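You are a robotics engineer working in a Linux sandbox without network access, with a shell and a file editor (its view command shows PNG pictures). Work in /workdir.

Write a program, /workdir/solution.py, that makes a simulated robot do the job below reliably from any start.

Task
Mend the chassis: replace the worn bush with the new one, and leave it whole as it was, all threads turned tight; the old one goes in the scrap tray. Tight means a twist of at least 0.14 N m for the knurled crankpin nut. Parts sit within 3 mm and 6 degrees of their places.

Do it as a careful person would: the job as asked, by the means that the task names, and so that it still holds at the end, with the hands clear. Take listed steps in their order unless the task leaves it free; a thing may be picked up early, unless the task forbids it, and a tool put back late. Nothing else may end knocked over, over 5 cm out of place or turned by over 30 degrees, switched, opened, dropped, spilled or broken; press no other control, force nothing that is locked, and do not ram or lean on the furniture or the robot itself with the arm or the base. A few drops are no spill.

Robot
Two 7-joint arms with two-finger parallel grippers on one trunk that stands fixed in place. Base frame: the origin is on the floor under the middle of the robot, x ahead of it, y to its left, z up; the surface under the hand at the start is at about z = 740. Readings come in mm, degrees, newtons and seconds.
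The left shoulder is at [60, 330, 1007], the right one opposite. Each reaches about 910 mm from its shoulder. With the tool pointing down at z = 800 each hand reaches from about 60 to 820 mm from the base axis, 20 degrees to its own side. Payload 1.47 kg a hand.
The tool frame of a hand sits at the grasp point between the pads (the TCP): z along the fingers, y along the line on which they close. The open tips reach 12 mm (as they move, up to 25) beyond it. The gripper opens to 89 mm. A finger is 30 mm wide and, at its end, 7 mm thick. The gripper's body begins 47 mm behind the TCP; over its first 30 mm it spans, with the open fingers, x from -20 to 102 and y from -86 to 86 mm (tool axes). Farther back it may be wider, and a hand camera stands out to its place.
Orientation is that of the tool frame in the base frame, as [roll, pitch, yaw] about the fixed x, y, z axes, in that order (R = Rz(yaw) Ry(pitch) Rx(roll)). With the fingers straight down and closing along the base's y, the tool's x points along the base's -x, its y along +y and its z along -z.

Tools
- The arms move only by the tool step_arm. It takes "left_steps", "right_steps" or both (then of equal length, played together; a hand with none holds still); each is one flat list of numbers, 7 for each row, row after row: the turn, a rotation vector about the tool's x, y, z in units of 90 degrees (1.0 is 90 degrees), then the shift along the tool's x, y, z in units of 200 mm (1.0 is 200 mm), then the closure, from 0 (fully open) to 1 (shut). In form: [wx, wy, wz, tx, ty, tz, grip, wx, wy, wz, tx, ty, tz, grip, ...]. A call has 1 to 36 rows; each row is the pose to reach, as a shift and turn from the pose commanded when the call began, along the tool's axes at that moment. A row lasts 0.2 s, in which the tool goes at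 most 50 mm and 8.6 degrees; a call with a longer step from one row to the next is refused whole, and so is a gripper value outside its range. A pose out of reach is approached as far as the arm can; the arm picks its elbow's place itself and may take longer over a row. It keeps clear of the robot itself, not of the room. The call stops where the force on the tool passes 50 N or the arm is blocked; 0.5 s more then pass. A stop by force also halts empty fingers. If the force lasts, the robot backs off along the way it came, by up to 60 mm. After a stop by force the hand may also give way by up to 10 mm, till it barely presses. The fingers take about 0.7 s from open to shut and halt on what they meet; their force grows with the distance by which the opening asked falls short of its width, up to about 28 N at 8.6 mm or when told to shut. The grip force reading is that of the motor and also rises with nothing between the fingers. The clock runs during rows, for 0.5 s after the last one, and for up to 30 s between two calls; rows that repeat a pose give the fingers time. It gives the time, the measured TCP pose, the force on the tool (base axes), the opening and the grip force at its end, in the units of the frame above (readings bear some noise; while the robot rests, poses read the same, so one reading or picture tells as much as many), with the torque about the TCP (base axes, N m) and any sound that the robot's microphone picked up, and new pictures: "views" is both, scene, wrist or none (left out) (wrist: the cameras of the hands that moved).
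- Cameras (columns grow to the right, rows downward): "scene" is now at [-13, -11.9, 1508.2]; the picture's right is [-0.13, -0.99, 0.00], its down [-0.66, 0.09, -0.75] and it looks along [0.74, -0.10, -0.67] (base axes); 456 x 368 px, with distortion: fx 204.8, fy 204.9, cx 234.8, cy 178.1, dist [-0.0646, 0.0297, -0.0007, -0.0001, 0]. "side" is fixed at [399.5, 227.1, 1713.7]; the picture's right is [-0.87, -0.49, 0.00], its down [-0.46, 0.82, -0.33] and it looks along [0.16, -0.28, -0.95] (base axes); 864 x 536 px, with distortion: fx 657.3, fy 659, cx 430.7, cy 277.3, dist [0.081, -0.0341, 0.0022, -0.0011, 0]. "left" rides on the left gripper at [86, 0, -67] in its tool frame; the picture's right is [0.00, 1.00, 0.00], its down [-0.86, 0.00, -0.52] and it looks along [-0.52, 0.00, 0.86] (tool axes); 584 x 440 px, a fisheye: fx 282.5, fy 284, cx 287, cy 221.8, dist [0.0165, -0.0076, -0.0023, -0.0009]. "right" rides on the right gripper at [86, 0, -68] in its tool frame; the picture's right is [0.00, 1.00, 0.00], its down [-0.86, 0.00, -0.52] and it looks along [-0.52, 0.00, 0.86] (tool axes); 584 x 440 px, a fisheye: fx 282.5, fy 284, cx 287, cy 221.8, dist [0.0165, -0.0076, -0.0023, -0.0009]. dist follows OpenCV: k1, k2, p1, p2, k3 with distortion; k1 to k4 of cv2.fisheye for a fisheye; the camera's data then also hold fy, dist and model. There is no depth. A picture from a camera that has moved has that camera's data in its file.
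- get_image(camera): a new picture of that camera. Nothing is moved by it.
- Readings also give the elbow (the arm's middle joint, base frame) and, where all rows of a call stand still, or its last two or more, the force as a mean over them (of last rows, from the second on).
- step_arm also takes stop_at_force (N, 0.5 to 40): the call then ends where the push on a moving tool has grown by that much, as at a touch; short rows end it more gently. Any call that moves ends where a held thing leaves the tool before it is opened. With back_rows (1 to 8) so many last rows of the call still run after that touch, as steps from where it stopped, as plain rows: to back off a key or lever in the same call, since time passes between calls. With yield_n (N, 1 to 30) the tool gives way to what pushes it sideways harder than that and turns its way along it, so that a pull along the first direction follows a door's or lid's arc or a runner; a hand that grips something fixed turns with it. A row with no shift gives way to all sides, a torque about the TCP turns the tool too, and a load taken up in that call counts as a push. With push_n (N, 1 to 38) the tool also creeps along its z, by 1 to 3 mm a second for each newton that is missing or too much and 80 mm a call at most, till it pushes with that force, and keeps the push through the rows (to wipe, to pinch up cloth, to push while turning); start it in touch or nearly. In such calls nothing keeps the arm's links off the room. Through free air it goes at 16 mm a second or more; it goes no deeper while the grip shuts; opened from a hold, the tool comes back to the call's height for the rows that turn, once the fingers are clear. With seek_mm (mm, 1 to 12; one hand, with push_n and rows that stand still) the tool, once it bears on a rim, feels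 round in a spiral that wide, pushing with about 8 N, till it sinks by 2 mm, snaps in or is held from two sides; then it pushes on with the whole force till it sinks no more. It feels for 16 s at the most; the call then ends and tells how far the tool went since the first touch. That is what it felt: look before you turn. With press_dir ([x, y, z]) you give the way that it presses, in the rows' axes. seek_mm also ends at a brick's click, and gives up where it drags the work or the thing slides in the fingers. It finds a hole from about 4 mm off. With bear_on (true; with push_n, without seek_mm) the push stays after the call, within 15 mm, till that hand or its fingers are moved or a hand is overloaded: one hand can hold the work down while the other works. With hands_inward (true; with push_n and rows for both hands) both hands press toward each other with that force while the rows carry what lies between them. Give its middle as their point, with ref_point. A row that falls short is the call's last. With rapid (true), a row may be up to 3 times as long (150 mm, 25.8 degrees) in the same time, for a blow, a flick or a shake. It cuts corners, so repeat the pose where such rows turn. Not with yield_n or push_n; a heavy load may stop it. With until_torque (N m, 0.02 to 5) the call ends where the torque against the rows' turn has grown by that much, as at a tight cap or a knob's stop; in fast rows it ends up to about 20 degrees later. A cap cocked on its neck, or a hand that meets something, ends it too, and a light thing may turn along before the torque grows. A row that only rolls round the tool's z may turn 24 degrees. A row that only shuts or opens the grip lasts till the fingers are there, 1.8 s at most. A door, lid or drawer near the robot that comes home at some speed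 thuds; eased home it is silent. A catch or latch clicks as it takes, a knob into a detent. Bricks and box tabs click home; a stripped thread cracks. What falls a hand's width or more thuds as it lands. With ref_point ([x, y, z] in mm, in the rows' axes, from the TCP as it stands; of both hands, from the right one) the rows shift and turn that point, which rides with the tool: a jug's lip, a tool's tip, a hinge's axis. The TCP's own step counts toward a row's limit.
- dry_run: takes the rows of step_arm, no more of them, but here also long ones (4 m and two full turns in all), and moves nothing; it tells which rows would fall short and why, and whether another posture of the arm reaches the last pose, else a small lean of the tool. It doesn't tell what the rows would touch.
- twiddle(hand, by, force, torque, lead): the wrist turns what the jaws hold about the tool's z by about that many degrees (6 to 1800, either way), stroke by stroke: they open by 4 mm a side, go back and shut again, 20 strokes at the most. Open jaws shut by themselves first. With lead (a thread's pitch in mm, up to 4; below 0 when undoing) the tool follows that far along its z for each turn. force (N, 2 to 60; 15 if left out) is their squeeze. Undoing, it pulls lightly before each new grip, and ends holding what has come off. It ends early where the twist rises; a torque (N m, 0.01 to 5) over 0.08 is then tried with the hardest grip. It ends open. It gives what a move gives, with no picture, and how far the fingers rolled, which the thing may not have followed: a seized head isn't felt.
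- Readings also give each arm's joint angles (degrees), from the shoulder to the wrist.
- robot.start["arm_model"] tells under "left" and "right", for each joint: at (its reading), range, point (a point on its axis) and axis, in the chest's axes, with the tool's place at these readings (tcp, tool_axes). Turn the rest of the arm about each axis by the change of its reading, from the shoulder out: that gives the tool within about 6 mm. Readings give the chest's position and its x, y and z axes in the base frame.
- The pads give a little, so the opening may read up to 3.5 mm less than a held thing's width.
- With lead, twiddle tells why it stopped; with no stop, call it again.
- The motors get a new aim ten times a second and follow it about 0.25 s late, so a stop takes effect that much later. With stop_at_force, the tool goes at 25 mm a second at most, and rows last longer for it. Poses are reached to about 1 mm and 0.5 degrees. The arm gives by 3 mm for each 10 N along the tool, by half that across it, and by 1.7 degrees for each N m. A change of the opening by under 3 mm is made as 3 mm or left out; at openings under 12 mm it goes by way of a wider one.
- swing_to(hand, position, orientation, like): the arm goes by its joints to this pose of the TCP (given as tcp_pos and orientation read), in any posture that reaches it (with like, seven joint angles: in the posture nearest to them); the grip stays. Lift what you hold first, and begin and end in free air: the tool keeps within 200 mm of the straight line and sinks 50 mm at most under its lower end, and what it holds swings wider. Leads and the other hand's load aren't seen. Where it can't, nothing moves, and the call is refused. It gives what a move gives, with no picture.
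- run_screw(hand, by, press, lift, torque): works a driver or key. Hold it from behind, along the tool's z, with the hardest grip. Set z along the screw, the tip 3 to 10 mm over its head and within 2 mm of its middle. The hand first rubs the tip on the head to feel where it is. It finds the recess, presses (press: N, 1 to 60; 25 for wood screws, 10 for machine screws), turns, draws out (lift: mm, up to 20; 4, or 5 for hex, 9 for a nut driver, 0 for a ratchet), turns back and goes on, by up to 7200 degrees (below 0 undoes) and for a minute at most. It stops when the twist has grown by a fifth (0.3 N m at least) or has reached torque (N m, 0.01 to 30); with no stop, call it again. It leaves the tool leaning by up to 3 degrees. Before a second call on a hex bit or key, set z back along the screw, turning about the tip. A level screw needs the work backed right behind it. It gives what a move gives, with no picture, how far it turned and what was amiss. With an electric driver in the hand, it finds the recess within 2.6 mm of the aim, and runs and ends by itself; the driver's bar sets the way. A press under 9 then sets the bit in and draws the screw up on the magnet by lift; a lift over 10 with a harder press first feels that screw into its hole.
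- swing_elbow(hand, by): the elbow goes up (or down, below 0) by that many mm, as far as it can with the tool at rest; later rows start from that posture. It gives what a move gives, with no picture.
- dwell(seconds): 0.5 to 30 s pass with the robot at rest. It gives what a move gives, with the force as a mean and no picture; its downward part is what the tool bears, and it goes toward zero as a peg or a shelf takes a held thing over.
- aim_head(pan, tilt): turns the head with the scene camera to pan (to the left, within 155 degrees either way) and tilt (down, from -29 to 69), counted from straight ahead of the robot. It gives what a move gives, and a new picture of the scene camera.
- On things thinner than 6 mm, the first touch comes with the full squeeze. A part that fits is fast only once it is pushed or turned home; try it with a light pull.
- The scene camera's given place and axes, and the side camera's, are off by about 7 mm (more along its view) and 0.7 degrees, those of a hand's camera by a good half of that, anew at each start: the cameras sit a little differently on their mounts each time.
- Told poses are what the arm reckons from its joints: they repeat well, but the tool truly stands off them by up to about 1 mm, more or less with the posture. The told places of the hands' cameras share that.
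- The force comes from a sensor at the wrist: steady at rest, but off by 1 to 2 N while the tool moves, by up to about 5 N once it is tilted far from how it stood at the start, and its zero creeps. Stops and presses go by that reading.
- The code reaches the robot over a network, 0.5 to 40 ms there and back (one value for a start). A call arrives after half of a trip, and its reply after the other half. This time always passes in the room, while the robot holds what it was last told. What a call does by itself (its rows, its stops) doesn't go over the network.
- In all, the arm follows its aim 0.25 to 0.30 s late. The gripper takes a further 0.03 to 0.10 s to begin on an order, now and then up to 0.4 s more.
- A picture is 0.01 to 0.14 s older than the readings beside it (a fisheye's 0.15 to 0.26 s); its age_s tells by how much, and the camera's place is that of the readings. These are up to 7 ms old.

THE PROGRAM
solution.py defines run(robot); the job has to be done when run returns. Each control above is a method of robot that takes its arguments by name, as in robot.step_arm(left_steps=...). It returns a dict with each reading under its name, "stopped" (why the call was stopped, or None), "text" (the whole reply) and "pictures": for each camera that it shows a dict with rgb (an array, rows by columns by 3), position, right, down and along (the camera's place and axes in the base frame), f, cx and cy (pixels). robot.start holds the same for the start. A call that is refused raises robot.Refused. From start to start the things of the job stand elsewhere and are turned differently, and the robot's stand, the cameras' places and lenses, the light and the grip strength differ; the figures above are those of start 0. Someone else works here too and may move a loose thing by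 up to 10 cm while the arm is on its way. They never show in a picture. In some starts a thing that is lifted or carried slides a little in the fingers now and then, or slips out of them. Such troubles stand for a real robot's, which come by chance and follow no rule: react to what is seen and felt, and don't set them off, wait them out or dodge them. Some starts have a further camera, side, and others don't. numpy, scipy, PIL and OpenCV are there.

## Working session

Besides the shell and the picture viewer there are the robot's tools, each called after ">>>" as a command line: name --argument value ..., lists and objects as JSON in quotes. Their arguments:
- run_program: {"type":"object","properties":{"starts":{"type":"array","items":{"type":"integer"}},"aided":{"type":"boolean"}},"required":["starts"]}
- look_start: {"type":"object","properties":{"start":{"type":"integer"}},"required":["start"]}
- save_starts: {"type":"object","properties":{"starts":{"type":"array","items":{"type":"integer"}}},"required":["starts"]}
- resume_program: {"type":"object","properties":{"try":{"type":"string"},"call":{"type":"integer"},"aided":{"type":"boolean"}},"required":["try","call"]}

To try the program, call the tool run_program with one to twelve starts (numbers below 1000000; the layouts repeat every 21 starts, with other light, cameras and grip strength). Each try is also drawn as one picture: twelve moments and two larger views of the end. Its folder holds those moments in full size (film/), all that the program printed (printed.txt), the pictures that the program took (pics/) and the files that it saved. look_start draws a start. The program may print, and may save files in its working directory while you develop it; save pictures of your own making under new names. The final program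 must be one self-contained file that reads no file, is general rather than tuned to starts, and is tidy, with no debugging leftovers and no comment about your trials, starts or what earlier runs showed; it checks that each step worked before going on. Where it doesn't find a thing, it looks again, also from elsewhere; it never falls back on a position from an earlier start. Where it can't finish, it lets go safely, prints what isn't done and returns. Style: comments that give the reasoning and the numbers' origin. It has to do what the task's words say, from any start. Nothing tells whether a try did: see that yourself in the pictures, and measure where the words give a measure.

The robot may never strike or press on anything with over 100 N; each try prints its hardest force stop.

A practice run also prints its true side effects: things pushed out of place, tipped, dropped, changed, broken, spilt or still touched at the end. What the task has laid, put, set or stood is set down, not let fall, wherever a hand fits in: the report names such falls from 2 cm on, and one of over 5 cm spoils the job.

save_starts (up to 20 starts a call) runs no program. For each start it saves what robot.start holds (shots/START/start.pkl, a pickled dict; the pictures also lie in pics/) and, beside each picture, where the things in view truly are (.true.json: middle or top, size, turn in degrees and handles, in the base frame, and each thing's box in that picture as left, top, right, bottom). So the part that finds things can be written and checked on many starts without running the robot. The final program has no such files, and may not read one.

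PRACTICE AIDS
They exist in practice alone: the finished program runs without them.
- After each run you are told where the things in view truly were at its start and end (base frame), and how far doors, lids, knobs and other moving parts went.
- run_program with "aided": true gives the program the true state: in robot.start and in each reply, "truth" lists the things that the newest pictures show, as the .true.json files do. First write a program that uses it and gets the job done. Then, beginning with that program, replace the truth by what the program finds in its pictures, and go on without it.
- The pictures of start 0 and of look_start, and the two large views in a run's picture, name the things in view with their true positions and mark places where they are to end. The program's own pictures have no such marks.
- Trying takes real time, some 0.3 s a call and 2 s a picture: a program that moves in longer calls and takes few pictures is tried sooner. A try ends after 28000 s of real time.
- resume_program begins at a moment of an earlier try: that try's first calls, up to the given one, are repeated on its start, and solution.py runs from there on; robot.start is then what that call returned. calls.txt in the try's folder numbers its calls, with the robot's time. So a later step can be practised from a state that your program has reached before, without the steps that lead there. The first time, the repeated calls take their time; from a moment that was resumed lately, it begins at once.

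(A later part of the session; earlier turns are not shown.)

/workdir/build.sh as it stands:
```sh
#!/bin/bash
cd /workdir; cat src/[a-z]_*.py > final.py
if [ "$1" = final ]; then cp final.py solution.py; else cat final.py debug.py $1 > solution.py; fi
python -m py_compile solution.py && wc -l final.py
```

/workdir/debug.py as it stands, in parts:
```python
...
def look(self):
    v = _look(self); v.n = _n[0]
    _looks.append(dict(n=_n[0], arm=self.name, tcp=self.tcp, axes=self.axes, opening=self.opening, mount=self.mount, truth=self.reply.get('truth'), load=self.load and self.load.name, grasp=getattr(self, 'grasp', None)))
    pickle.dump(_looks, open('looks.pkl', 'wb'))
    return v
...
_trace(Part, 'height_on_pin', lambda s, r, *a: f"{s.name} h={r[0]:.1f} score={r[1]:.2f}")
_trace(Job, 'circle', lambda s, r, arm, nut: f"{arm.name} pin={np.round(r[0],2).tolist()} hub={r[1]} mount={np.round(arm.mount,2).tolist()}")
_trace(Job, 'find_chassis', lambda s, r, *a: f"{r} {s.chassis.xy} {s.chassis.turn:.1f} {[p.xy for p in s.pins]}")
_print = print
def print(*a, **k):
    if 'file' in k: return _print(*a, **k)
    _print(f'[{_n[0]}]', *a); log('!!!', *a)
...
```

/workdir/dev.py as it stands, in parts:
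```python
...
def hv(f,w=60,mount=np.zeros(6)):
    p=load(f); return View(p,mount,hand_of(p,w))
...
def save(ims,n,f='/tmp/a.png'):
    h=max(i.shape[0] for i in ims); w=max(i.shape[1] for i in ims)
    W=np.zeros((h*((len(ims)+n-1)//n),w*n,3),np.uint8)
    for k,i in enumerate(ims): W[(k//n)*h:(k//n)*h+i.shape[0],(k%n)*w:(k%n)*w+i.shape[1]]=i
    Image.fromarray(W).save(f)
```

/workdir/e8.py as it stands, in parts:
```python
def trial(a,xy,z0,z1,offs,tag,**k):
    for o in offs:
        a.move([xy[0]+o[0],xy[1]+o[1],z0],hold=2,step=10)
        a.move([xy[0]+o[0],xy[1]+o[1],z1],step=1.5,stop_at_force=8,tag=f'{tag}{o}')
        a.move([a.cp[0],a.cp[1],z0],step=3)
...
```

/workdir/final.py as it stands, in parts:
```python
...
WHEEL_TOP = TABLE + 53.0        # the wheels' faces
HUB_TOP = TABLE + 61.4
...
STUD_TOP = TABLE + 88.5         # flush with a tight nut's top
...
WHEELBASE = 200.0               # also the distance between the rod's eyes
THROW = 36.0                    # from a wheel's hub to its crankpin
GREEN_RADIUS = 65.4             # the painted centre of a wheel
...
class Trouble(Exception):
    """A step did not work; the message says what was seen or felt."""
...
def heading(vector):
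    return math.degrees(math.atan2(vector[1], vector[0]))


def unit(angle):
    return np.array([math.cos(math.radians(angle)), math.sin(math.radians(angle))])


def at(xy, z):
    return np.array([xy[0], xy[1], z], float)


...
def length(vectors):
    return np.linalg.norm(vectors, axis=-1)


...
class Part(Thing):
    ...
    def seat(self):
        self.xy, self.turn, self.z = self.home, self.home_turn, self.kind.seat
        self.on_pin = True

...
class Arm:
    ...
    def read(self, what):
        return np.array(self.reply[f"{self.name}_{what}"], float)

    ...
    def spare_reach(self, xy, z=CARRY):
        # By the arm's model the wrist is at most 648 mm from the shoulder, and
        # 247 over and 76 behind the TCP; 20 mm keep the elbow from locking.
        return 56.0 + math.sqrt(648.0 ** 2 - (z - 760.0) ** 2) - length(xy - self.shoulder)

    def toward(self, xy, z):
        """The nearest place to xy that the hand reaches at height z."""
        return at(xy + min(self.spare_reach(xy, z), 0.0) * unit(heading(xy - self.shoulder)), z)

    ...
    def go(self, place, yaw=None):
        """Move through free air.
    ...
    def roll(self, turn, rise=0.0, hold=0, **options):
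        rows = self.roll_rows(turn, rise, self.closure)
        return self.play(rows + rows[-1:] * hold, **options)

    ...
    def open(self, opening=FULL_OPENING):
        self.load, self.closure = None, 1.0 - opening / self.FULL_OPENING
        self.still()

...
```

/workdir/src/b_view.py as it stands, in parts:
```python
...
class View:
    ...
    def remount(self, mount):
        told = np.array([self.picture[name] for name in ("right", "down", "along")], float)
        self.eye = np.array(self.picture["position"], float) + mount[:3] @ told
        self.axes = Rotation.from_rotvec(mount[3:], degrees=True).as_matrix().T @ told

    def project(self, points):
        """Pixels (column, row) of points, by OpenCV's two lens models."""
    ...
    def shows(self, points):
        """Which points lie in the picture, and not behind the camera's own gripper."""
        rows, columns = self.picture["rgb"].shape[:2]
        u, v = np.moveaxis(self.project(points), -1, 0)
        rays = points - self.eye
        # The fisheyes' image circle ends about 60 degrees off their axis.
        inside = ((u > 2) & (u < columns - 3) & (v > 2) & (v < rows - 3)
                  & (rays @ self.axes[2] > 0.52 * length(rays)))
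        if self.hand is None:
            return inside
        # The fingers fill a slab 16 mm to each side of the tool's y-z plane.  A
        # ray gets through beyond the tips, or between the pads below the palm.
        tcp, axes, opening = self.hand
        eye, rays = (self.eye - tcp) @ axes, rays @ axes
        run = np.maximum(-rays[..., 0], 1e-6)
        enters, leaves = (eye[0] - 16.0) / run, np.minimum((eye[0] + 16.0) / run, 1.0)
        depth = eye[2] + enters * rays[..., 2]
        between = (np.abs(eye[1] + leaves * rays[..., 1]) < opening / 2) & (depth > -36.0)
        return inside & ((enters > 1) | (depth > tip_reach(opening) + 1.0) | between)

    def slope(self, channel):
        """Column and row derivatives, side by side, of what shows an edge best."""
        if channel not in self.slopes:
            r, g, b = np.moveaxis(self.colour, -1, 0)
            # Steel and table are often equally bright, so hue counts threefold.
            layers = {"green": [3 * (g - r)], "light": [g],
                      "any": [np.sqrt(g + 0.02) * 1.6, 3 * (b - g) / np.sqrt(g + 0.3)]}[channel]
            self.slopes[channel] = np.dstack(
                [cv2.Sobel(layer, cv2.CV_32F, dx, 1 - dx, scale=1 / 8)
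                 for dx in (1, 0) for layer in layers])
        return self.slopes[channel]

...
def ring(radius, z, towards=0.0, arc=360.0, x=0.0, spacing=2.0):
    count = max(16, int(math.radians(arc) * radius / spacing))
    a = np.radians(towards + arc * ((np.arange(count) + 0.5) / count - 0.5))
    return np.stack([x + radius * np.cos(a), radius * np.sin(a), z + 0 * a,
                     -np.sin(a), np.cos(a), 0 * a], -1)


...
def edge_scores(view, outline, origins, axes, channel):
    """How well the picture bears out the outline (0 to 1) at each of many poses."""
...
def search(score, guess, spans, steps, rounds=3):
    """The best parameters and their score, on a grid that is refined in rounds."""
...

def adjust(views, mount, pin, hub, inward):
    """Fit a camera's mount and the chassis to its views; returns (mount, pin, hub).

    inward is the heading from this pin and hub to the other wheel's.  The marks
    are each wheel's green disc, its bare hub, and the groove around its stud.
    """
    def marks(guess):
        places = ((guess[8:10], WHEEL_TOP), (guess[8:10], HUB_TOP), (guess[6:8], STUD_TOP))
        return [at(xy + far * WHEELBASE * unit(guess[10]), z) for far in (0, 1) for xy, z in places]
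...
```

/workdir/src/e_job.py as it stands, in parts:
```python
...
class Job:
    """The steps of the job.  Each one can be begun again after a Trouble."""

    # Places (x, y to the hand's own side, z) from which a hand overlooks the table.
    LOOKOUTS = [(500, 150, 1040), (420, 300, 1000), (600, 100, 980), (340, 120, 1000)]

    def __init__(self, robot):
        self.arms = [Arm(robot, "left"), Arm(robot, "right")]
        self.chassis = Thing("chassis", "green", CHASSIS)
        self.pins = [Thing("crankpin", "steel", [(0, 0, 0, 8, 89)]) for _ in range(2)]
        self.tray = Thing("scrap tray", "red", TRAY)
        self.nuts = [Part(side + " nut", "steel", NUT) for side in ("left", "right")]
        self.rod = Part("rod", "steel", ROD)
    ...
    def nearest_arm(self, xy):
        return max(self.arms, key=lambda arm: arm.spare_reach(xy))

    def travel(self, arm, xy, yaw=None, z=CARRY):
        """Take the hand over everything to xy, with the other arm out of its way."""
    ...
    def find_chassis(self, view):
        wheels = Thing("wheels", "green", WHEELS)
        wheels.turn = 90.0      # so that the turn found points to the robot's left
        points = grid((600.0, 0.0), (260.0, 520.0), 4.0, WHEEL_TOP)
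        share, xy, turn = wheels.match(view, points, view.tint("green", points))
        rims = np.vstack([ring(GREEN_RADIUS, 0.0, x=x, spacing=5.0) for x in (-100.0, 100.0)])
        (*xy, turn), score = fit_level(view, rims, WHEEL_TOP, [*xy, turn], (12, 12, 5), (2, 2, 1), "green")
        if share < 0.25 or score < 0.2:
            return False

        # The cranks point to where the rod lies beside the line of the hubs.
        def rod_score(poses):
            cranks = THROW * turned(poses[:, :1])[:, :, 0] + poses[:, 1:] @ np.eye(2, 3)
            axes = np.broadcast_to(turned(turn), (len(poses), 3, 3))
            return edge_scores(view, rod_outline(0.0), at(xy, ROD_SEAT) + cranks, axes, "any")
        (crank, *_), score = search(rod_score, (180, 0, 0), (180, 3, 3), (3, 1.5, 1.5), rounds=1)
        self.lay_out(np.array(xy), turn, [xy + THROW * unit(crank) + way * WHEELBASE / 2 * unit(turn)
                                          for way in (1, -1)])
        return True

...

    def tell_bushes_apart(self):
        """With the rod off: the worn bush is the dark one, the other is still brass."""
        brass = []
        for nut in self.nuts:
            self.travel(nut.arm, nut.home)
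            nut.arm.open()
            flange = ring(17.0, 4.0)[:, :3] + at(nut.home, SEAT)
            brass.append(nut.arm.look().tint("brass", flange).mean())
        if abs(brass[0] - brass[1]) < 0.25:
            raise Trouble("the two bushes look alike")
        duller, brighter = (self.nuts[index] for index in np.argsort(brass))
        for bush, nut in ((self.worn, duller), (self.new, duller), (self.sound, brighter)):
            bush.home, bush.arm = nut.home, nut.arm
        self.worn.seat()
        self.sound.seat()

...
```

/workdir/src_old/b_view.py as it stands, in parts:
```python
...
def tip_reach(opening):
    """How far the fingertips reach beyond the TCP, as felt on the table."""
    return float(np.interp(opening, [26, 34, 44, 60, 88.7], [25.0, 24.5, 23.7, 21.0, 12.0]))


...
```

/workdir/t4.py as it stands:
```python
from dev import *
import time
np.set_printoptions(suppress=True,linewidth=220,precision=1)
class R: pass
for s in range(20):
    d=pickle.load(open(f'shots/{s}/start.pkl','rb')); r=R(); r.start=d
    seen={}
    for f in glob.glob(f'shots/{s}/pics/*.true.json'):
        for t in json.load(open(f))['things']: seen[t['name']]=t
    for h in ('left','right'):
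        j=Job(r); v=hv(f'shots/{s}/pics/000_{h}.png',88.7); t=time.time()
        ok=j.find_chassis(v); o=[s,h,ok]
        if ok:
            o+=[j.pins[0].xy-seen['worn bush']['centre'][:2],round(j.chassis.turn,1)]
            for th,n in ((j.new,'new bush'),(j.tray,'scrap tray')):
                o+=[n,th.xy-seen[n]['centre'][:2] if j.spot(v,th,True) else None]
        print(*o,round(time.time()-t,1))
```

View /tmp/a.png

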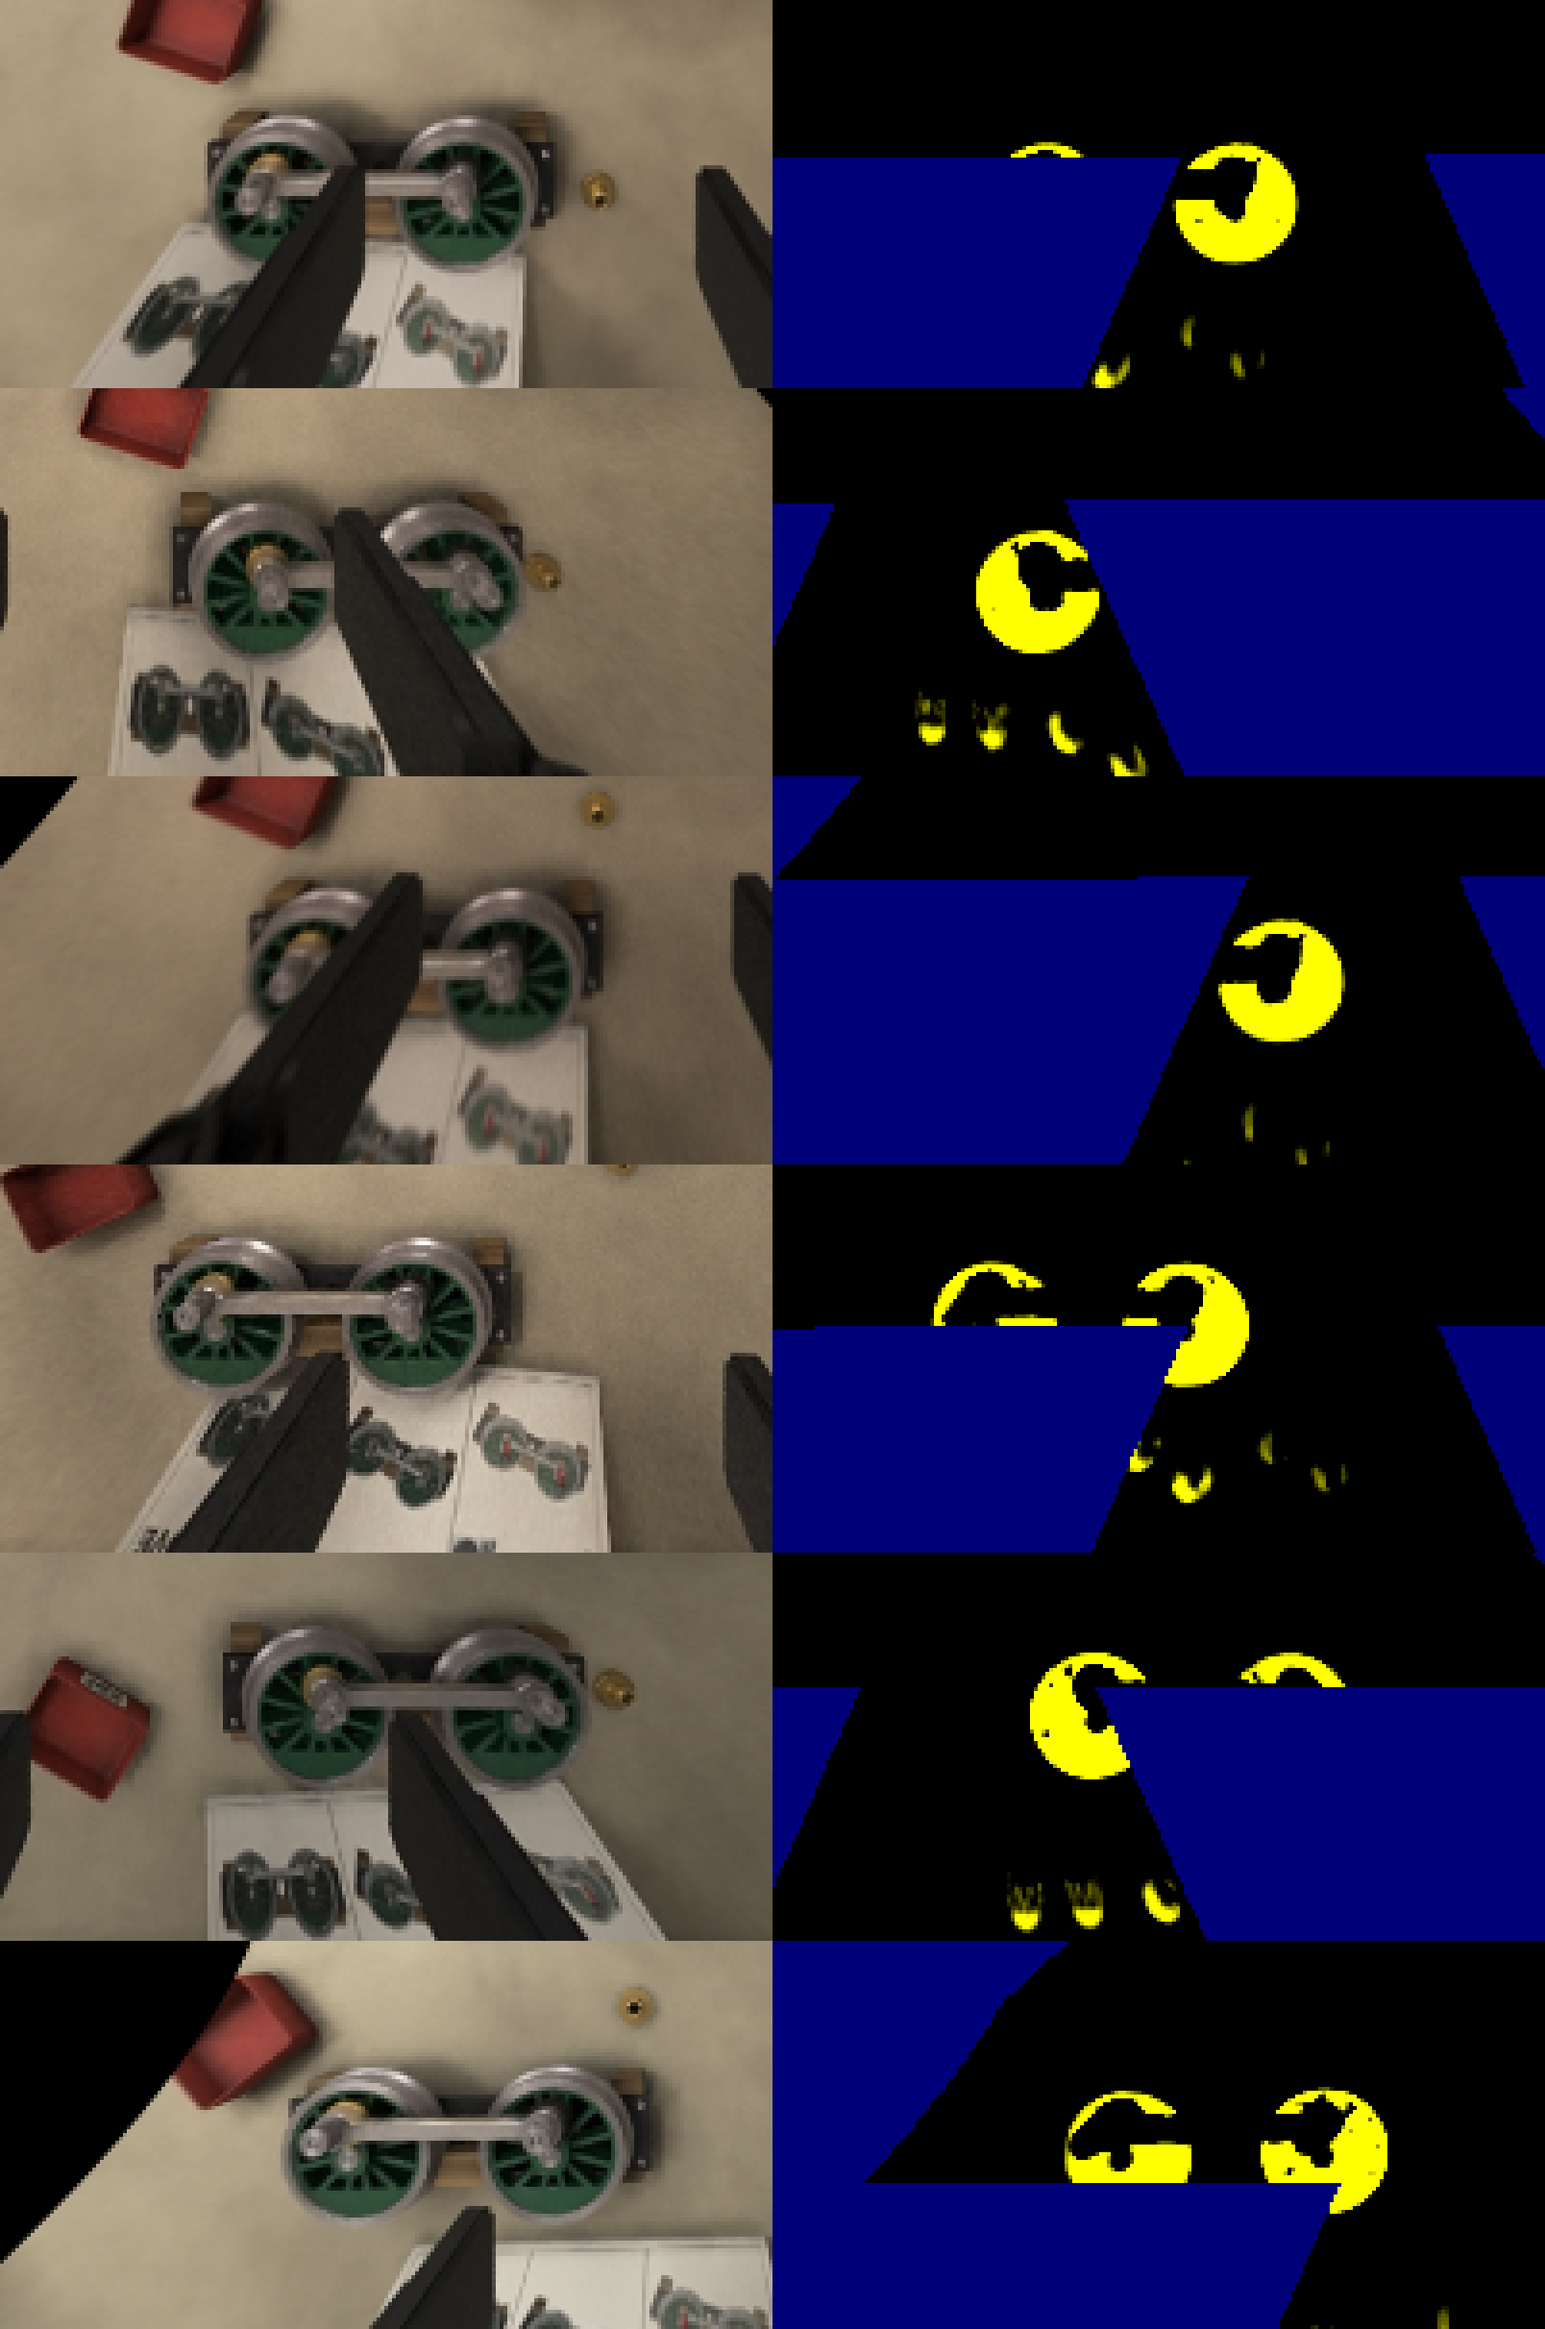

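```bash
cd /workdir && python - <<'E'
s=open('src/b_view.py').read()
a=s.index("        # The fingers fill a slab"); b=s.index("    def slope(")
s=s[:a]+'''        # The fingers stand in a slab 16 mm to each side of the tool's y-z plane.
        # A ray gets through beyond the tips, between the pads below the palm, or
        # outside the fingers, which thicken into their links.
        tcp, axes, opening = self.hand
        eye, rays = (self.eye - tcp) @ axes, rays @ axes
        run = np.maximum(-rays[..., 0], 1e-6)
        enters, leaves = (eye[0] - 16.0) / run, np.minimum((eye[0] + 16.0) / run, 1.0)
        behind = tip_reach(opening) - eye[2] - enters * rays[..., 2]
        between = (np.abs(eye[1] + leaves * rays[..., 1]) < opening / 2) & (behind < 48.0)
        thickness = np.interp(behind, [0, 24, 30, 50], [11, 15, 28, 70])
        outside = (np.abs(eye[1] + enters * rays[..., 1]) > opening / 2 + thickness) & (behind < 48.0)
        return inside & ((enters > 1) | (behind < -1.0) | between | outside)

'''+s[b:]
open('src/b_view.py','w').write(s)
s=open('src/e_job.py').read()
s=s.replace("if share < 0.25 or score < 0.2:","if share < 0.45 or score < 0.2:")
open('src/e_job.py','w').write(s)
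E
cat > t5.py <<'E'
from dev import *
ims=[]
P='runs/008_start0/pics/'
ML=np.array([0,0,-12,0,0,0.])
for f,w in (('shots/0/pics/000_left.png',88.7),('shots/3/pics/000_right.png',88.7),('shots/13/pics/000_left.png',88.7),(P+'004_left.png',60),(P+'105_right.png',26),(P+'122_right.png',16)):
    v=hv(f,w); H,W=v.picture['rgb'].shape[:2]
    u,vv=np.meshgrid((np.arange(W)-v.picture['cx'])/v.picture['f'],(np.arange(H)-v.picture['cy'])/v.picture['f']); t=np.hypot(u,vv)+1e-9
    rays=np.dstack([u/t*np.sin(t),vv/t*np.sin(t),np.cos(t)])@v.axes
    m=v.shows(v.eye+300*rays); im=v.picture['rgb'].copy()
    e=cv2.morphologyEx(m.astype(np.uint8),cv2.MORPH_GRADIENT,np.ones((2,2)))>0; im[e]=(0,255,255); ims.append(im)
save(ims,3)
E
python t5.py; sed -i "s/(j.tray,'scrap tray')):/(j.tray,'scrap tray')):\n                if n not in seen: continue/" t4.py; python t4.py
```

```text
0 left False 0.6
0 right False 0.5
1 left False 0.5
1 right False 0.4
2 left False 0.3
2 right True [-4.3  1.9] 90.0 new bush [-9.  -2.5] scrap tray [ 0. -2.] 3.4
3 left False 0.5
3 right False 0.6
4 left False 0.5
4 right False 0.6
5 left True [ 18.8 -32.5] 89.7 new bush [-0.5 -3. ] scrap tray [ 1.5 -9. ] 3.2
5 right False 0.5
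6 left True [-5.8  5.3] 89.7 new bush [-11.   -4.5] scrap tray [0.5 5.5] 3.4
6 right True [ 2.3 -3.2] 89.8 new bush [-1. -2.] scrap tray [15.5 25.5] 3.7
7 left False 0.6
7 right False 0.6
8 left True [ 34.9 -37.7] 90.0 new bush [-5.5 -0.5] scrap tray [  7.5 -17. ] 3.4
8 right True [4.8 9. ] 89.9 new bush [-0.5  7. ] scrap tray [ 7.5 -2. ] 3.5
9 left False 0.5
9 right False 0.4
10 left True [-5.5 -4.6] 89.8 new bush [-9.  -3.5] scrap tray [  0.5 -11.5] 3.1
10 right True [-4.3  0. ] 90.3 new bush [-9. -1.] scrap tray [ 0.5 -1.5] 3.2
11 left True [ 14.7 -35.3] 90.3 new bush [-2.5 -6.5] scrap tray [0.  0.5] 3.3
11 right False 0.5
12 left True [-2.1 -6.2] 90.0 new bush [-3. -8.] scrap tray [  2.  -26.5] 2.8
12 right True [ 1.1 -4.4] 89.4 new bush [  2.  -10.5] scrap tray [ 2. -4.] 2.8
13 left False 0.5
13 right True [-0.2 10.3] 89.6 new bush None 1.4
14 left False 0.5
14 right False 0.4
15 left False 0.5
15 right False 0.5
16 left False 0.4
16 right True [26.1 31.6] 89.9 new bush [  2.5 -11. ] scrap tray [ 3.5 -2. ] 3.3
17 left False 0.5
17 right True [ 3.  -6.9] 90.0 new bush [ -1.5 -20. ] scrap tray [ 5. -5.] 3.4
18 left False 0.5
18 right True [-3.6  0.4] 90.6 new bush [ -6.5 -12.5] scrap tray [1.  4.5] 3.3
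19 left True [ 26.9 -36.8] 90.3 new bush [-2.5 -5.5] scrap tray [  6. -12.] 3.1
19 right False 0.6
```

View /tmp/a.png

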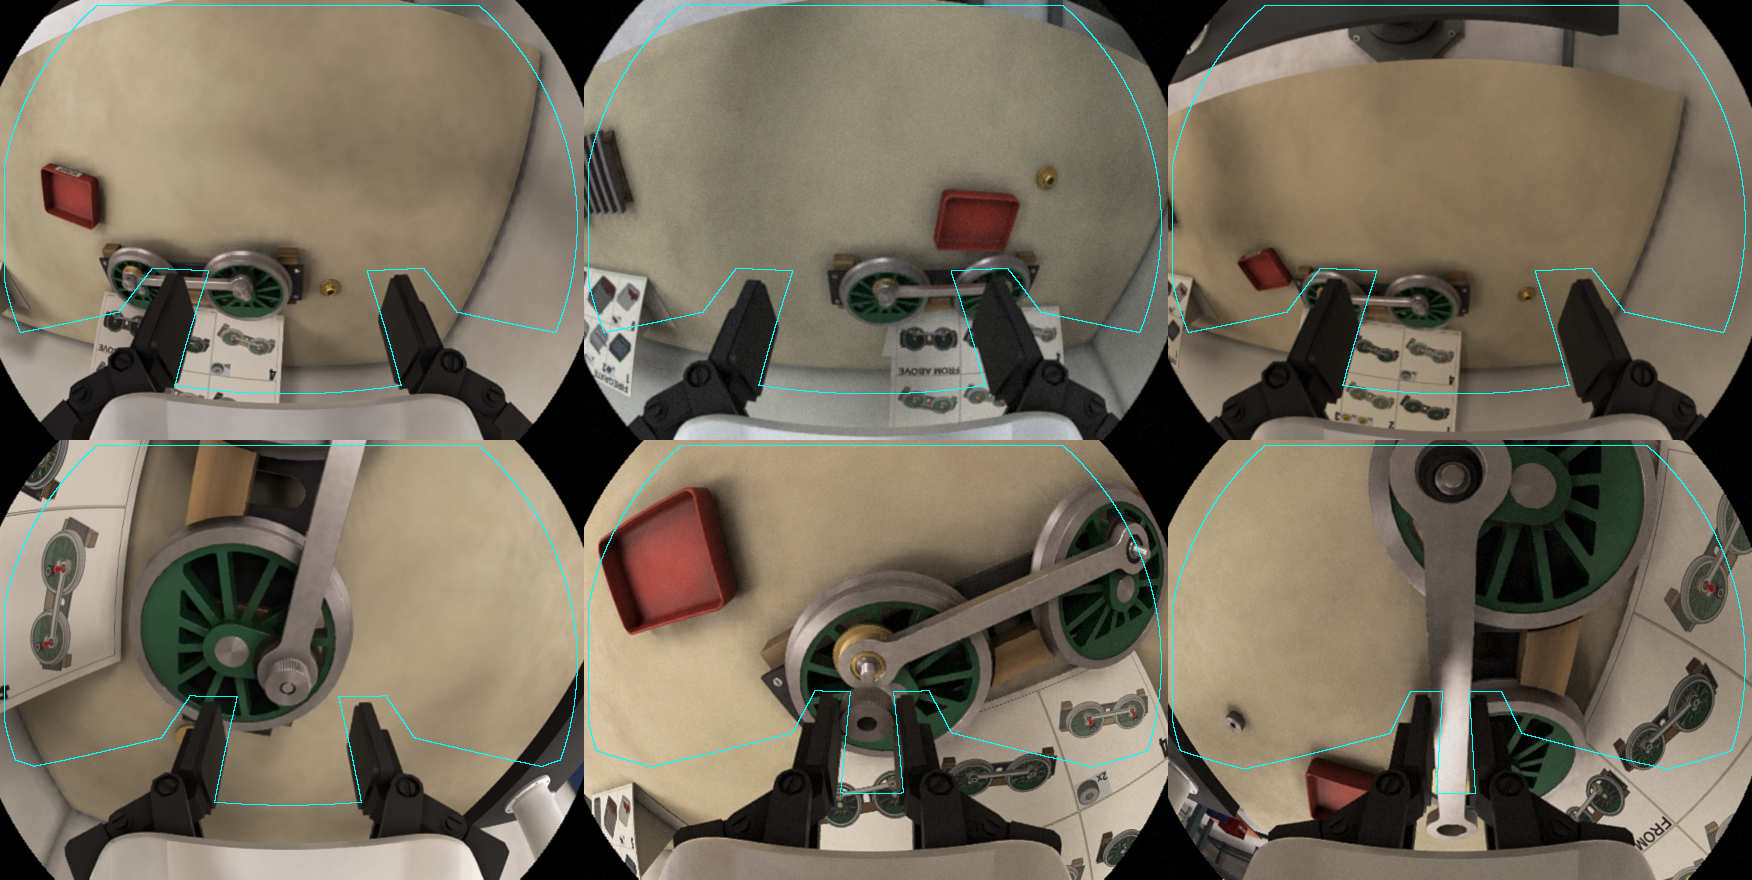

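```bash
cd /workdir && python - <<'E'
s=open('src/b_view.py').read()
s=s.replace('''< opening / 2) & (behind < 48.0)
        thickness = np.interp(behind, [0, 24, 30, 50], [11, 15, 28, 70])
        outside = (np.abs(eye[1] + enters * rays[..., 1]) > opening / 2 + thickness) & (behind < 48.0)
''','''< opening / 2) & (depth > -36.0)
        thickness = np.interp(behind, [0, 30, 40, 60], [10, 14, 26, 80])
        outside = np.abs(eye[1] + enters * rays[..., 1]) > opening / 2 + thickness
''').replace('''        behind = tip_reach(opening) - eye[2] - enters * rays[..., 2]
''','''        depth = eye[2] + enters * rays[..., 2]
        behind = tip_reach(opening) - depth
''').replace("| between | outside)","| between | (outside & (behind < 60.0)))")
a=s.index('def adjust(')
s=s[:a]+'''def adjust(views, mount, hub, inward):
    """Fit a camera's mount and a wheel's place to its views; returns (mount, hub, pin).

    inward is the heading from this wheel to the other.  The marks are each
    wheel's green disc, its bare hub, and the dark groove around its stud.
    The unknowns are the mount (6), hub (2), inward, and the crank (2).
    """
    shapes = 2 * [(ring(GREEN_RADIUS, 0.0, spacing=4.0), "green"), (ring(11.1, 0.0), "-green"),
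                  (ring(3.85, 0.0, spacing=0.7), "groove")]

    def marks(guess):
        hubs = guess[6:8], guess[6:8] + WHEELBASE * unit(guess[8])
        return [mark for xy in hubs
                for mark in (at(xy, WHEEL_TOP), at(xy, HUB_TOP), at(xy + guess[9:], STUD_TOP))]

    def scores(view, index, centres):
        outline, channel = shapes[index]
        return edge_scores(view, outline, centres, np.tile(np.eye(3), (len(centres), 1, 1)), channel)

    def misses(guess, sightings):
        for view in views:
            view.remount(guess[:6])
        centres = marks(guess)
        return np.array([view.project(centres[index]) - pixel for view, index, pixel in sightings])

    def refine(guess, span, used):
        sightings = []
        for view, index in itertools.product(views, used):
            # A disc's height is left free, as the camera's own may still be off.
            spans = (span, span, span if index % 3 == 0 else 0.0)
            centre, best = search(lambda centres: scores(view, index, centres), marks(guess)[index],
                                  spans, (span / 7, span / 7, span / 4))
            if best > 0.25 and view.shows(centre):
                sightings.append((view, index, view.project(centre)))
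        if len(sightings) < len(views):
            raise Trouble("the wheels do not show in the close views")
        # Weak ties hold the mount near its told pose, and all else near the guess.
        fit = least_squares(lambda trial: np.concatenate([
            misses(trial, sightings).ravel(), trial[:3] / 20, trial[3:6] / 2, (trial - guess)[6:] / 50]),
            guess, loss="soft_l1", f_scale=0.5).x
        agree = length(misses(fit, sightings)) < 1.5
        return fit, sum(good and index == 2 for good, (_, index, _) in zip(agree, sightings))

    # The large marks come first; then the groove is sought all round the hub.
    guess = np.concatenate([mount, hub, [inward, 0.0, 0.0]])
    for view in views:
        view.remount(mount)
    for span, used in ((18.0, (0, 3)), (5.0, (0, 1, 3, 4))):
        guess, _ = refine(guess, span, used)
    cranks = np.array([(THROW + more) * unit(angle) for angle in range(360) for more in (-1.5, -0.7, 0, 0.7, 1.5)])
    centres = np.column_stack([guess[6:8] + cranks, np.full(len(cranks), STUD_TOP)])
    guess[9:] = cranks[np.argmax(sum(scores(view, 2, centres) for view in views))]
    for span in (3.0, 1.5):
        guess, grooves = refine(guess, span, range(6))
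    if grooves < 4:
        raise Trouble("the views of the crankpin do not agree")
    return guess[:6], guess[6:8], guess[6:8] + guess[9:]

'''
open('src/b_view.py','w').write(s)
s=open('src/e_job.py').read()
a=s.index("        if share < 0.45"); b=s.index("    def tell_bushes_apart")
s=s[:a]+'''        # One wheel alone has a share of 0.36, and both in full view twice that.
        if share > 0.45 and score > 0.2:
            self.chassis.xy, self.chassis.turn = np.array(xy), turn
        return self.chassis.xy is not None

    def calibrate(self):
        """Measure each crankpin with the hand that will work on it."""
        chassis, found = self.chassis, []
        wheels = [(chassis.xy - WHEELBASE / 2 * unit(inward), inward)
                  for inward in (chassis.turn + 180.0, chassis.turn)]
        for nut, (hub, inward) in zip(self.nuts, wheels):
            nut.arm = self.nearest_arm(hub)
            found.append(self.circle(nut.arm, hub, inward))
        for arm in self.arms:
            if all(nut.arm is not arm for nut in self.nuts):
                self.circle(arm, *max(wheels, key=lambda wheel: arm.spare_reach(wheel[0])))
        hubs, pins = np.swapaxes(found, 0, 1)
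        if abs(length(pins[0] - pins[1]) - WHEELBASE) > 3.0:
            raise Trouble("the crankpins as measured are not a rod's length apart")
        chassis.xy, chassis.turn = hubs.mean(axis=0), heading(pins[0] - pins[1])
        self.rod.home, self.rod.home_turn = pins.mean(axis=0), chassis.turn
        self.rod.arm = self.nearest_arm(self.rod.home)
        self.rod.seat()
        for pin, nut, place in zip(self.pins, self.nuts, pins):
            pin.xy = nut.home = place
            nut.seat()

    def circle(self, arm, hub, inward):
        """Fit the camera's mount to views from all sides; returns (hub, crankpin).

        A wrong mount shifts the wheel to opposite sides in opposite views, and
        differently at different heights, which tells the two apart.
        """
        # On the near side of the hub the camera swings clear of what stands behind.
        centre = hub - [THROW, 0.0]
        self.travel(arm, centre, z=950.0)
        arm.open()
        views = [arm.look()]
        arm.go(arm.toward(centre, 865.0))
        views.append(arm.look())
        for _ in range(3):
            arm.roll(90.0 * arm.side)
            views.append(arm.look())
        arm.go(arm.toward(centre, 920.0))
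        views.append(arm.look())
        arm.roll(-270.0 * arm.side)
        arm.mount, hub, pin = adjust(views, arm.mount, hub, inward)
        return hub, pin

'''+s[b:]
s=s.replace("LOOKOUTS = [(500, 150, 1040), (420, 300, 1000), (600, 100, 980), (340, 120, 1000)]","LOOKOUTS = [(560, 130, 1020), (420, 300, 1000), (580, 290, 1000), (400, 0, 1000)]")
open('src/e_job.py','w').write(s)
s=open('debug.py').read()
s=s.replace('''lambda s, r, arm, nut: f"{arm.name} pin={np.round(r[0],2).tolist()} hub={r[1]}''','''lambda s, r, arm, *a: f"{arm.name} pin={np.round(r[1],2).tolist()} hub={r[0]}''').replace(" {[p.xy for p in s.pins]}","")
open('debug.py','w').write(s)
E
cat > t6.py <<'E'
from dev import *
import time
np.set_printoptions(suppress=True,linewidth=220,precision=2)
P='runs/008_start0/pics/'
for names,hub,inw in ((['001_left','003_left','004_left','006_left','007_left'],(695,80),270),(['059_right','062_right','063_right','064_right','066_right'],(695,-120),90)):
  for d in ((0,0),(9,-8),(-10,6)):
    vs=[hv(P+n+'.png') for n in names]; t=time.time()
    print(adjust(vs,np.zeros(6),np.add(hub,d),inw+d[0]/5),round(time.time()-t,1))
E
python t6.py; ./build.sh
```

```text
(array([  0.55,  -0.36, -11.86,   0.21,  -0.17,  -0.17]), array([693.59,  79.41]), array([657.35,  79.52])) 3.5
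(array([  0.54,  -0.38, -11.87,   0.21,  -0.17,  -0.17]), array([693.59,  79.42]), array([657.34,  79.52])) 2.7
(array([  0.56,  -0.36, -11.82,   0.21,  -0.18,  -0.17]), array([693.58,  79.41]), array([657.35,  79.53])) 3.1
(array([ 2.27,  0.67, -5.34,  0.03, -0.03,  0.  ]), array([ 694.28, -120.93]), array([ 657.94, -120.94])) 2.7
(array([ 2.29,  0.65, -5.33,  0.02, -0.03,  0.  ]), array([ 694.25, -120.96]), array([ 657.94, -120.95])) 4.2
(array([ 2.27,  0.64, -5.36,  0.02, -0.03,  0.  ]), array([ 694.28, -120.94]), array([ 657.94, -120.94])) 2.8
1045 final.py
```

>>> run_program --starts '[0,9]' --aided true

```text
start 0: the program ran to its end; ended at 584 s after 278 calls; force stops 0; side effects: none; picture: runs/011_start0/film.png
truly, at the start (base frame, mm): new bush middle [732.0, 236.0, 747.0], turned -63.0 degrees; crankpin bush middle [659.0, -120.0, 808.0], turned -90.0 degrees; short coupling rod middle [659.0, -20.0, 810.0], turned -90.0 degrees; knurled crankpin nut middle [659.0, 80.0, 822.0], turned -90.0 degrees; knurled crankpin nut middle [659.0, -120.0, 822.0], turned -90.0 degrees; worn bush middle [659.0, 80.0, 808.0], turned -90.0 degrees; tray top [521.0, -252.0, 744.0], turned -109.0 degrees; scrap tray middle [521.0, -252.0, 754.0], turned -109.0 degrees
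truly, at the end (base frame, mm): new bush middle [659.0, 80.0, 808.0], turned -77.0 degrees; crankpin bush middle [660.0, -120.0, 808.0], turned -90.0 degrees; short coupling rod middle [659.0, -20.0, 810.0], turned -90.0 degrees; knurled crankpin nut middle [659.0, 80.0, 822.0], turned 12.0 degrees; knurled crankpin nut middle [659.0, -120.0, 822.0], turned -57.0 degrees; worn bush middle [524.0, -262.0, 751.0], turned 146.0 degrees; tray top [521.0, -252.0, 744.0], turned -109.0 degrees; scrap tray middle [521.0, -252.0, 754.0], turned -109.0 degrees; fire bar middle [445.0, -637.0, 764.0], turned 0.0 degrees; fire bar middle [445.0, -670.0, 764.0], turned 0.0 degrees
[126] Trouble: the worn bush slipped from the fingers.
[278] The chassis is mended.
calls 278 real 842

start 9: the program ran to its end; ended at 574 s after 279 calls; force stops 0; side effects: none; picture: runs/011_start9/film.png
truly, at the start (base frame, mm): new bush middle [602.0, 143.0, 747.0], turned 6.0 degrees; crankpin bush middle [659.0, -20.0, 808.0], turned -90.0 degrees; short coupling rod middle [659.0, 80.0, 810.0], turned -90.0 degrees; knurled crankpin nut middle [659.0, 180.0, 822.0], turned -90.0 degrees; knurled crankpin nut middle [659.0, -20.0, 822.0], turned -90.0 degrees; worn bush middle [659.0, 180.0, 808.0], turned -90.0 degrees; tray top [635.0, -241.0, 744.0], turned -90.0 degrees; scrap tray middle [635.0, -241.0, 754.0], turned -90.0 degrees
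truly, at the end (base frame, mm): new bush middle [659.0, 180.0, 808.0], turned 7.0 degrees; crankpin bush middle [659.0, -20.0, 808.0], turned -90.0 degrees; short coupling rod middle [659.0, 80.0, 810.0], turned -90.0 degrees; knurled crankpin nut middle [659.0, 180.0, 822.0], turned 57.0 degrees; knurled crankpin nut middle [659.0, -20.0, 822.0], turned -26.0 degrees; worn bush middle [638.0, -243.0, 751.0], turned 159.0 degrees; tray top [635.0, -241.0, 744.0], turned -90.0 degrees; fire bar middle [445.0, -537.0, 764.0], turned 0.0 degrees; fire bar middle [445.0, -570.0, 764.0], turned 0.0 degrees; fire bar middle [445.0, -603.0, 764.0], turned 0.0 degrees; scrap tray middle [635.0, -241.0, 754.0], turned -90.0 degrees; fire bar middle [445.0, -636.0, 764.0], turned 0.0 degrees; fire bar middle [445.0, -669.0, 764.0], turned 0.0 degrees
[279] The chassis is mended.
calls 279 real 852
```

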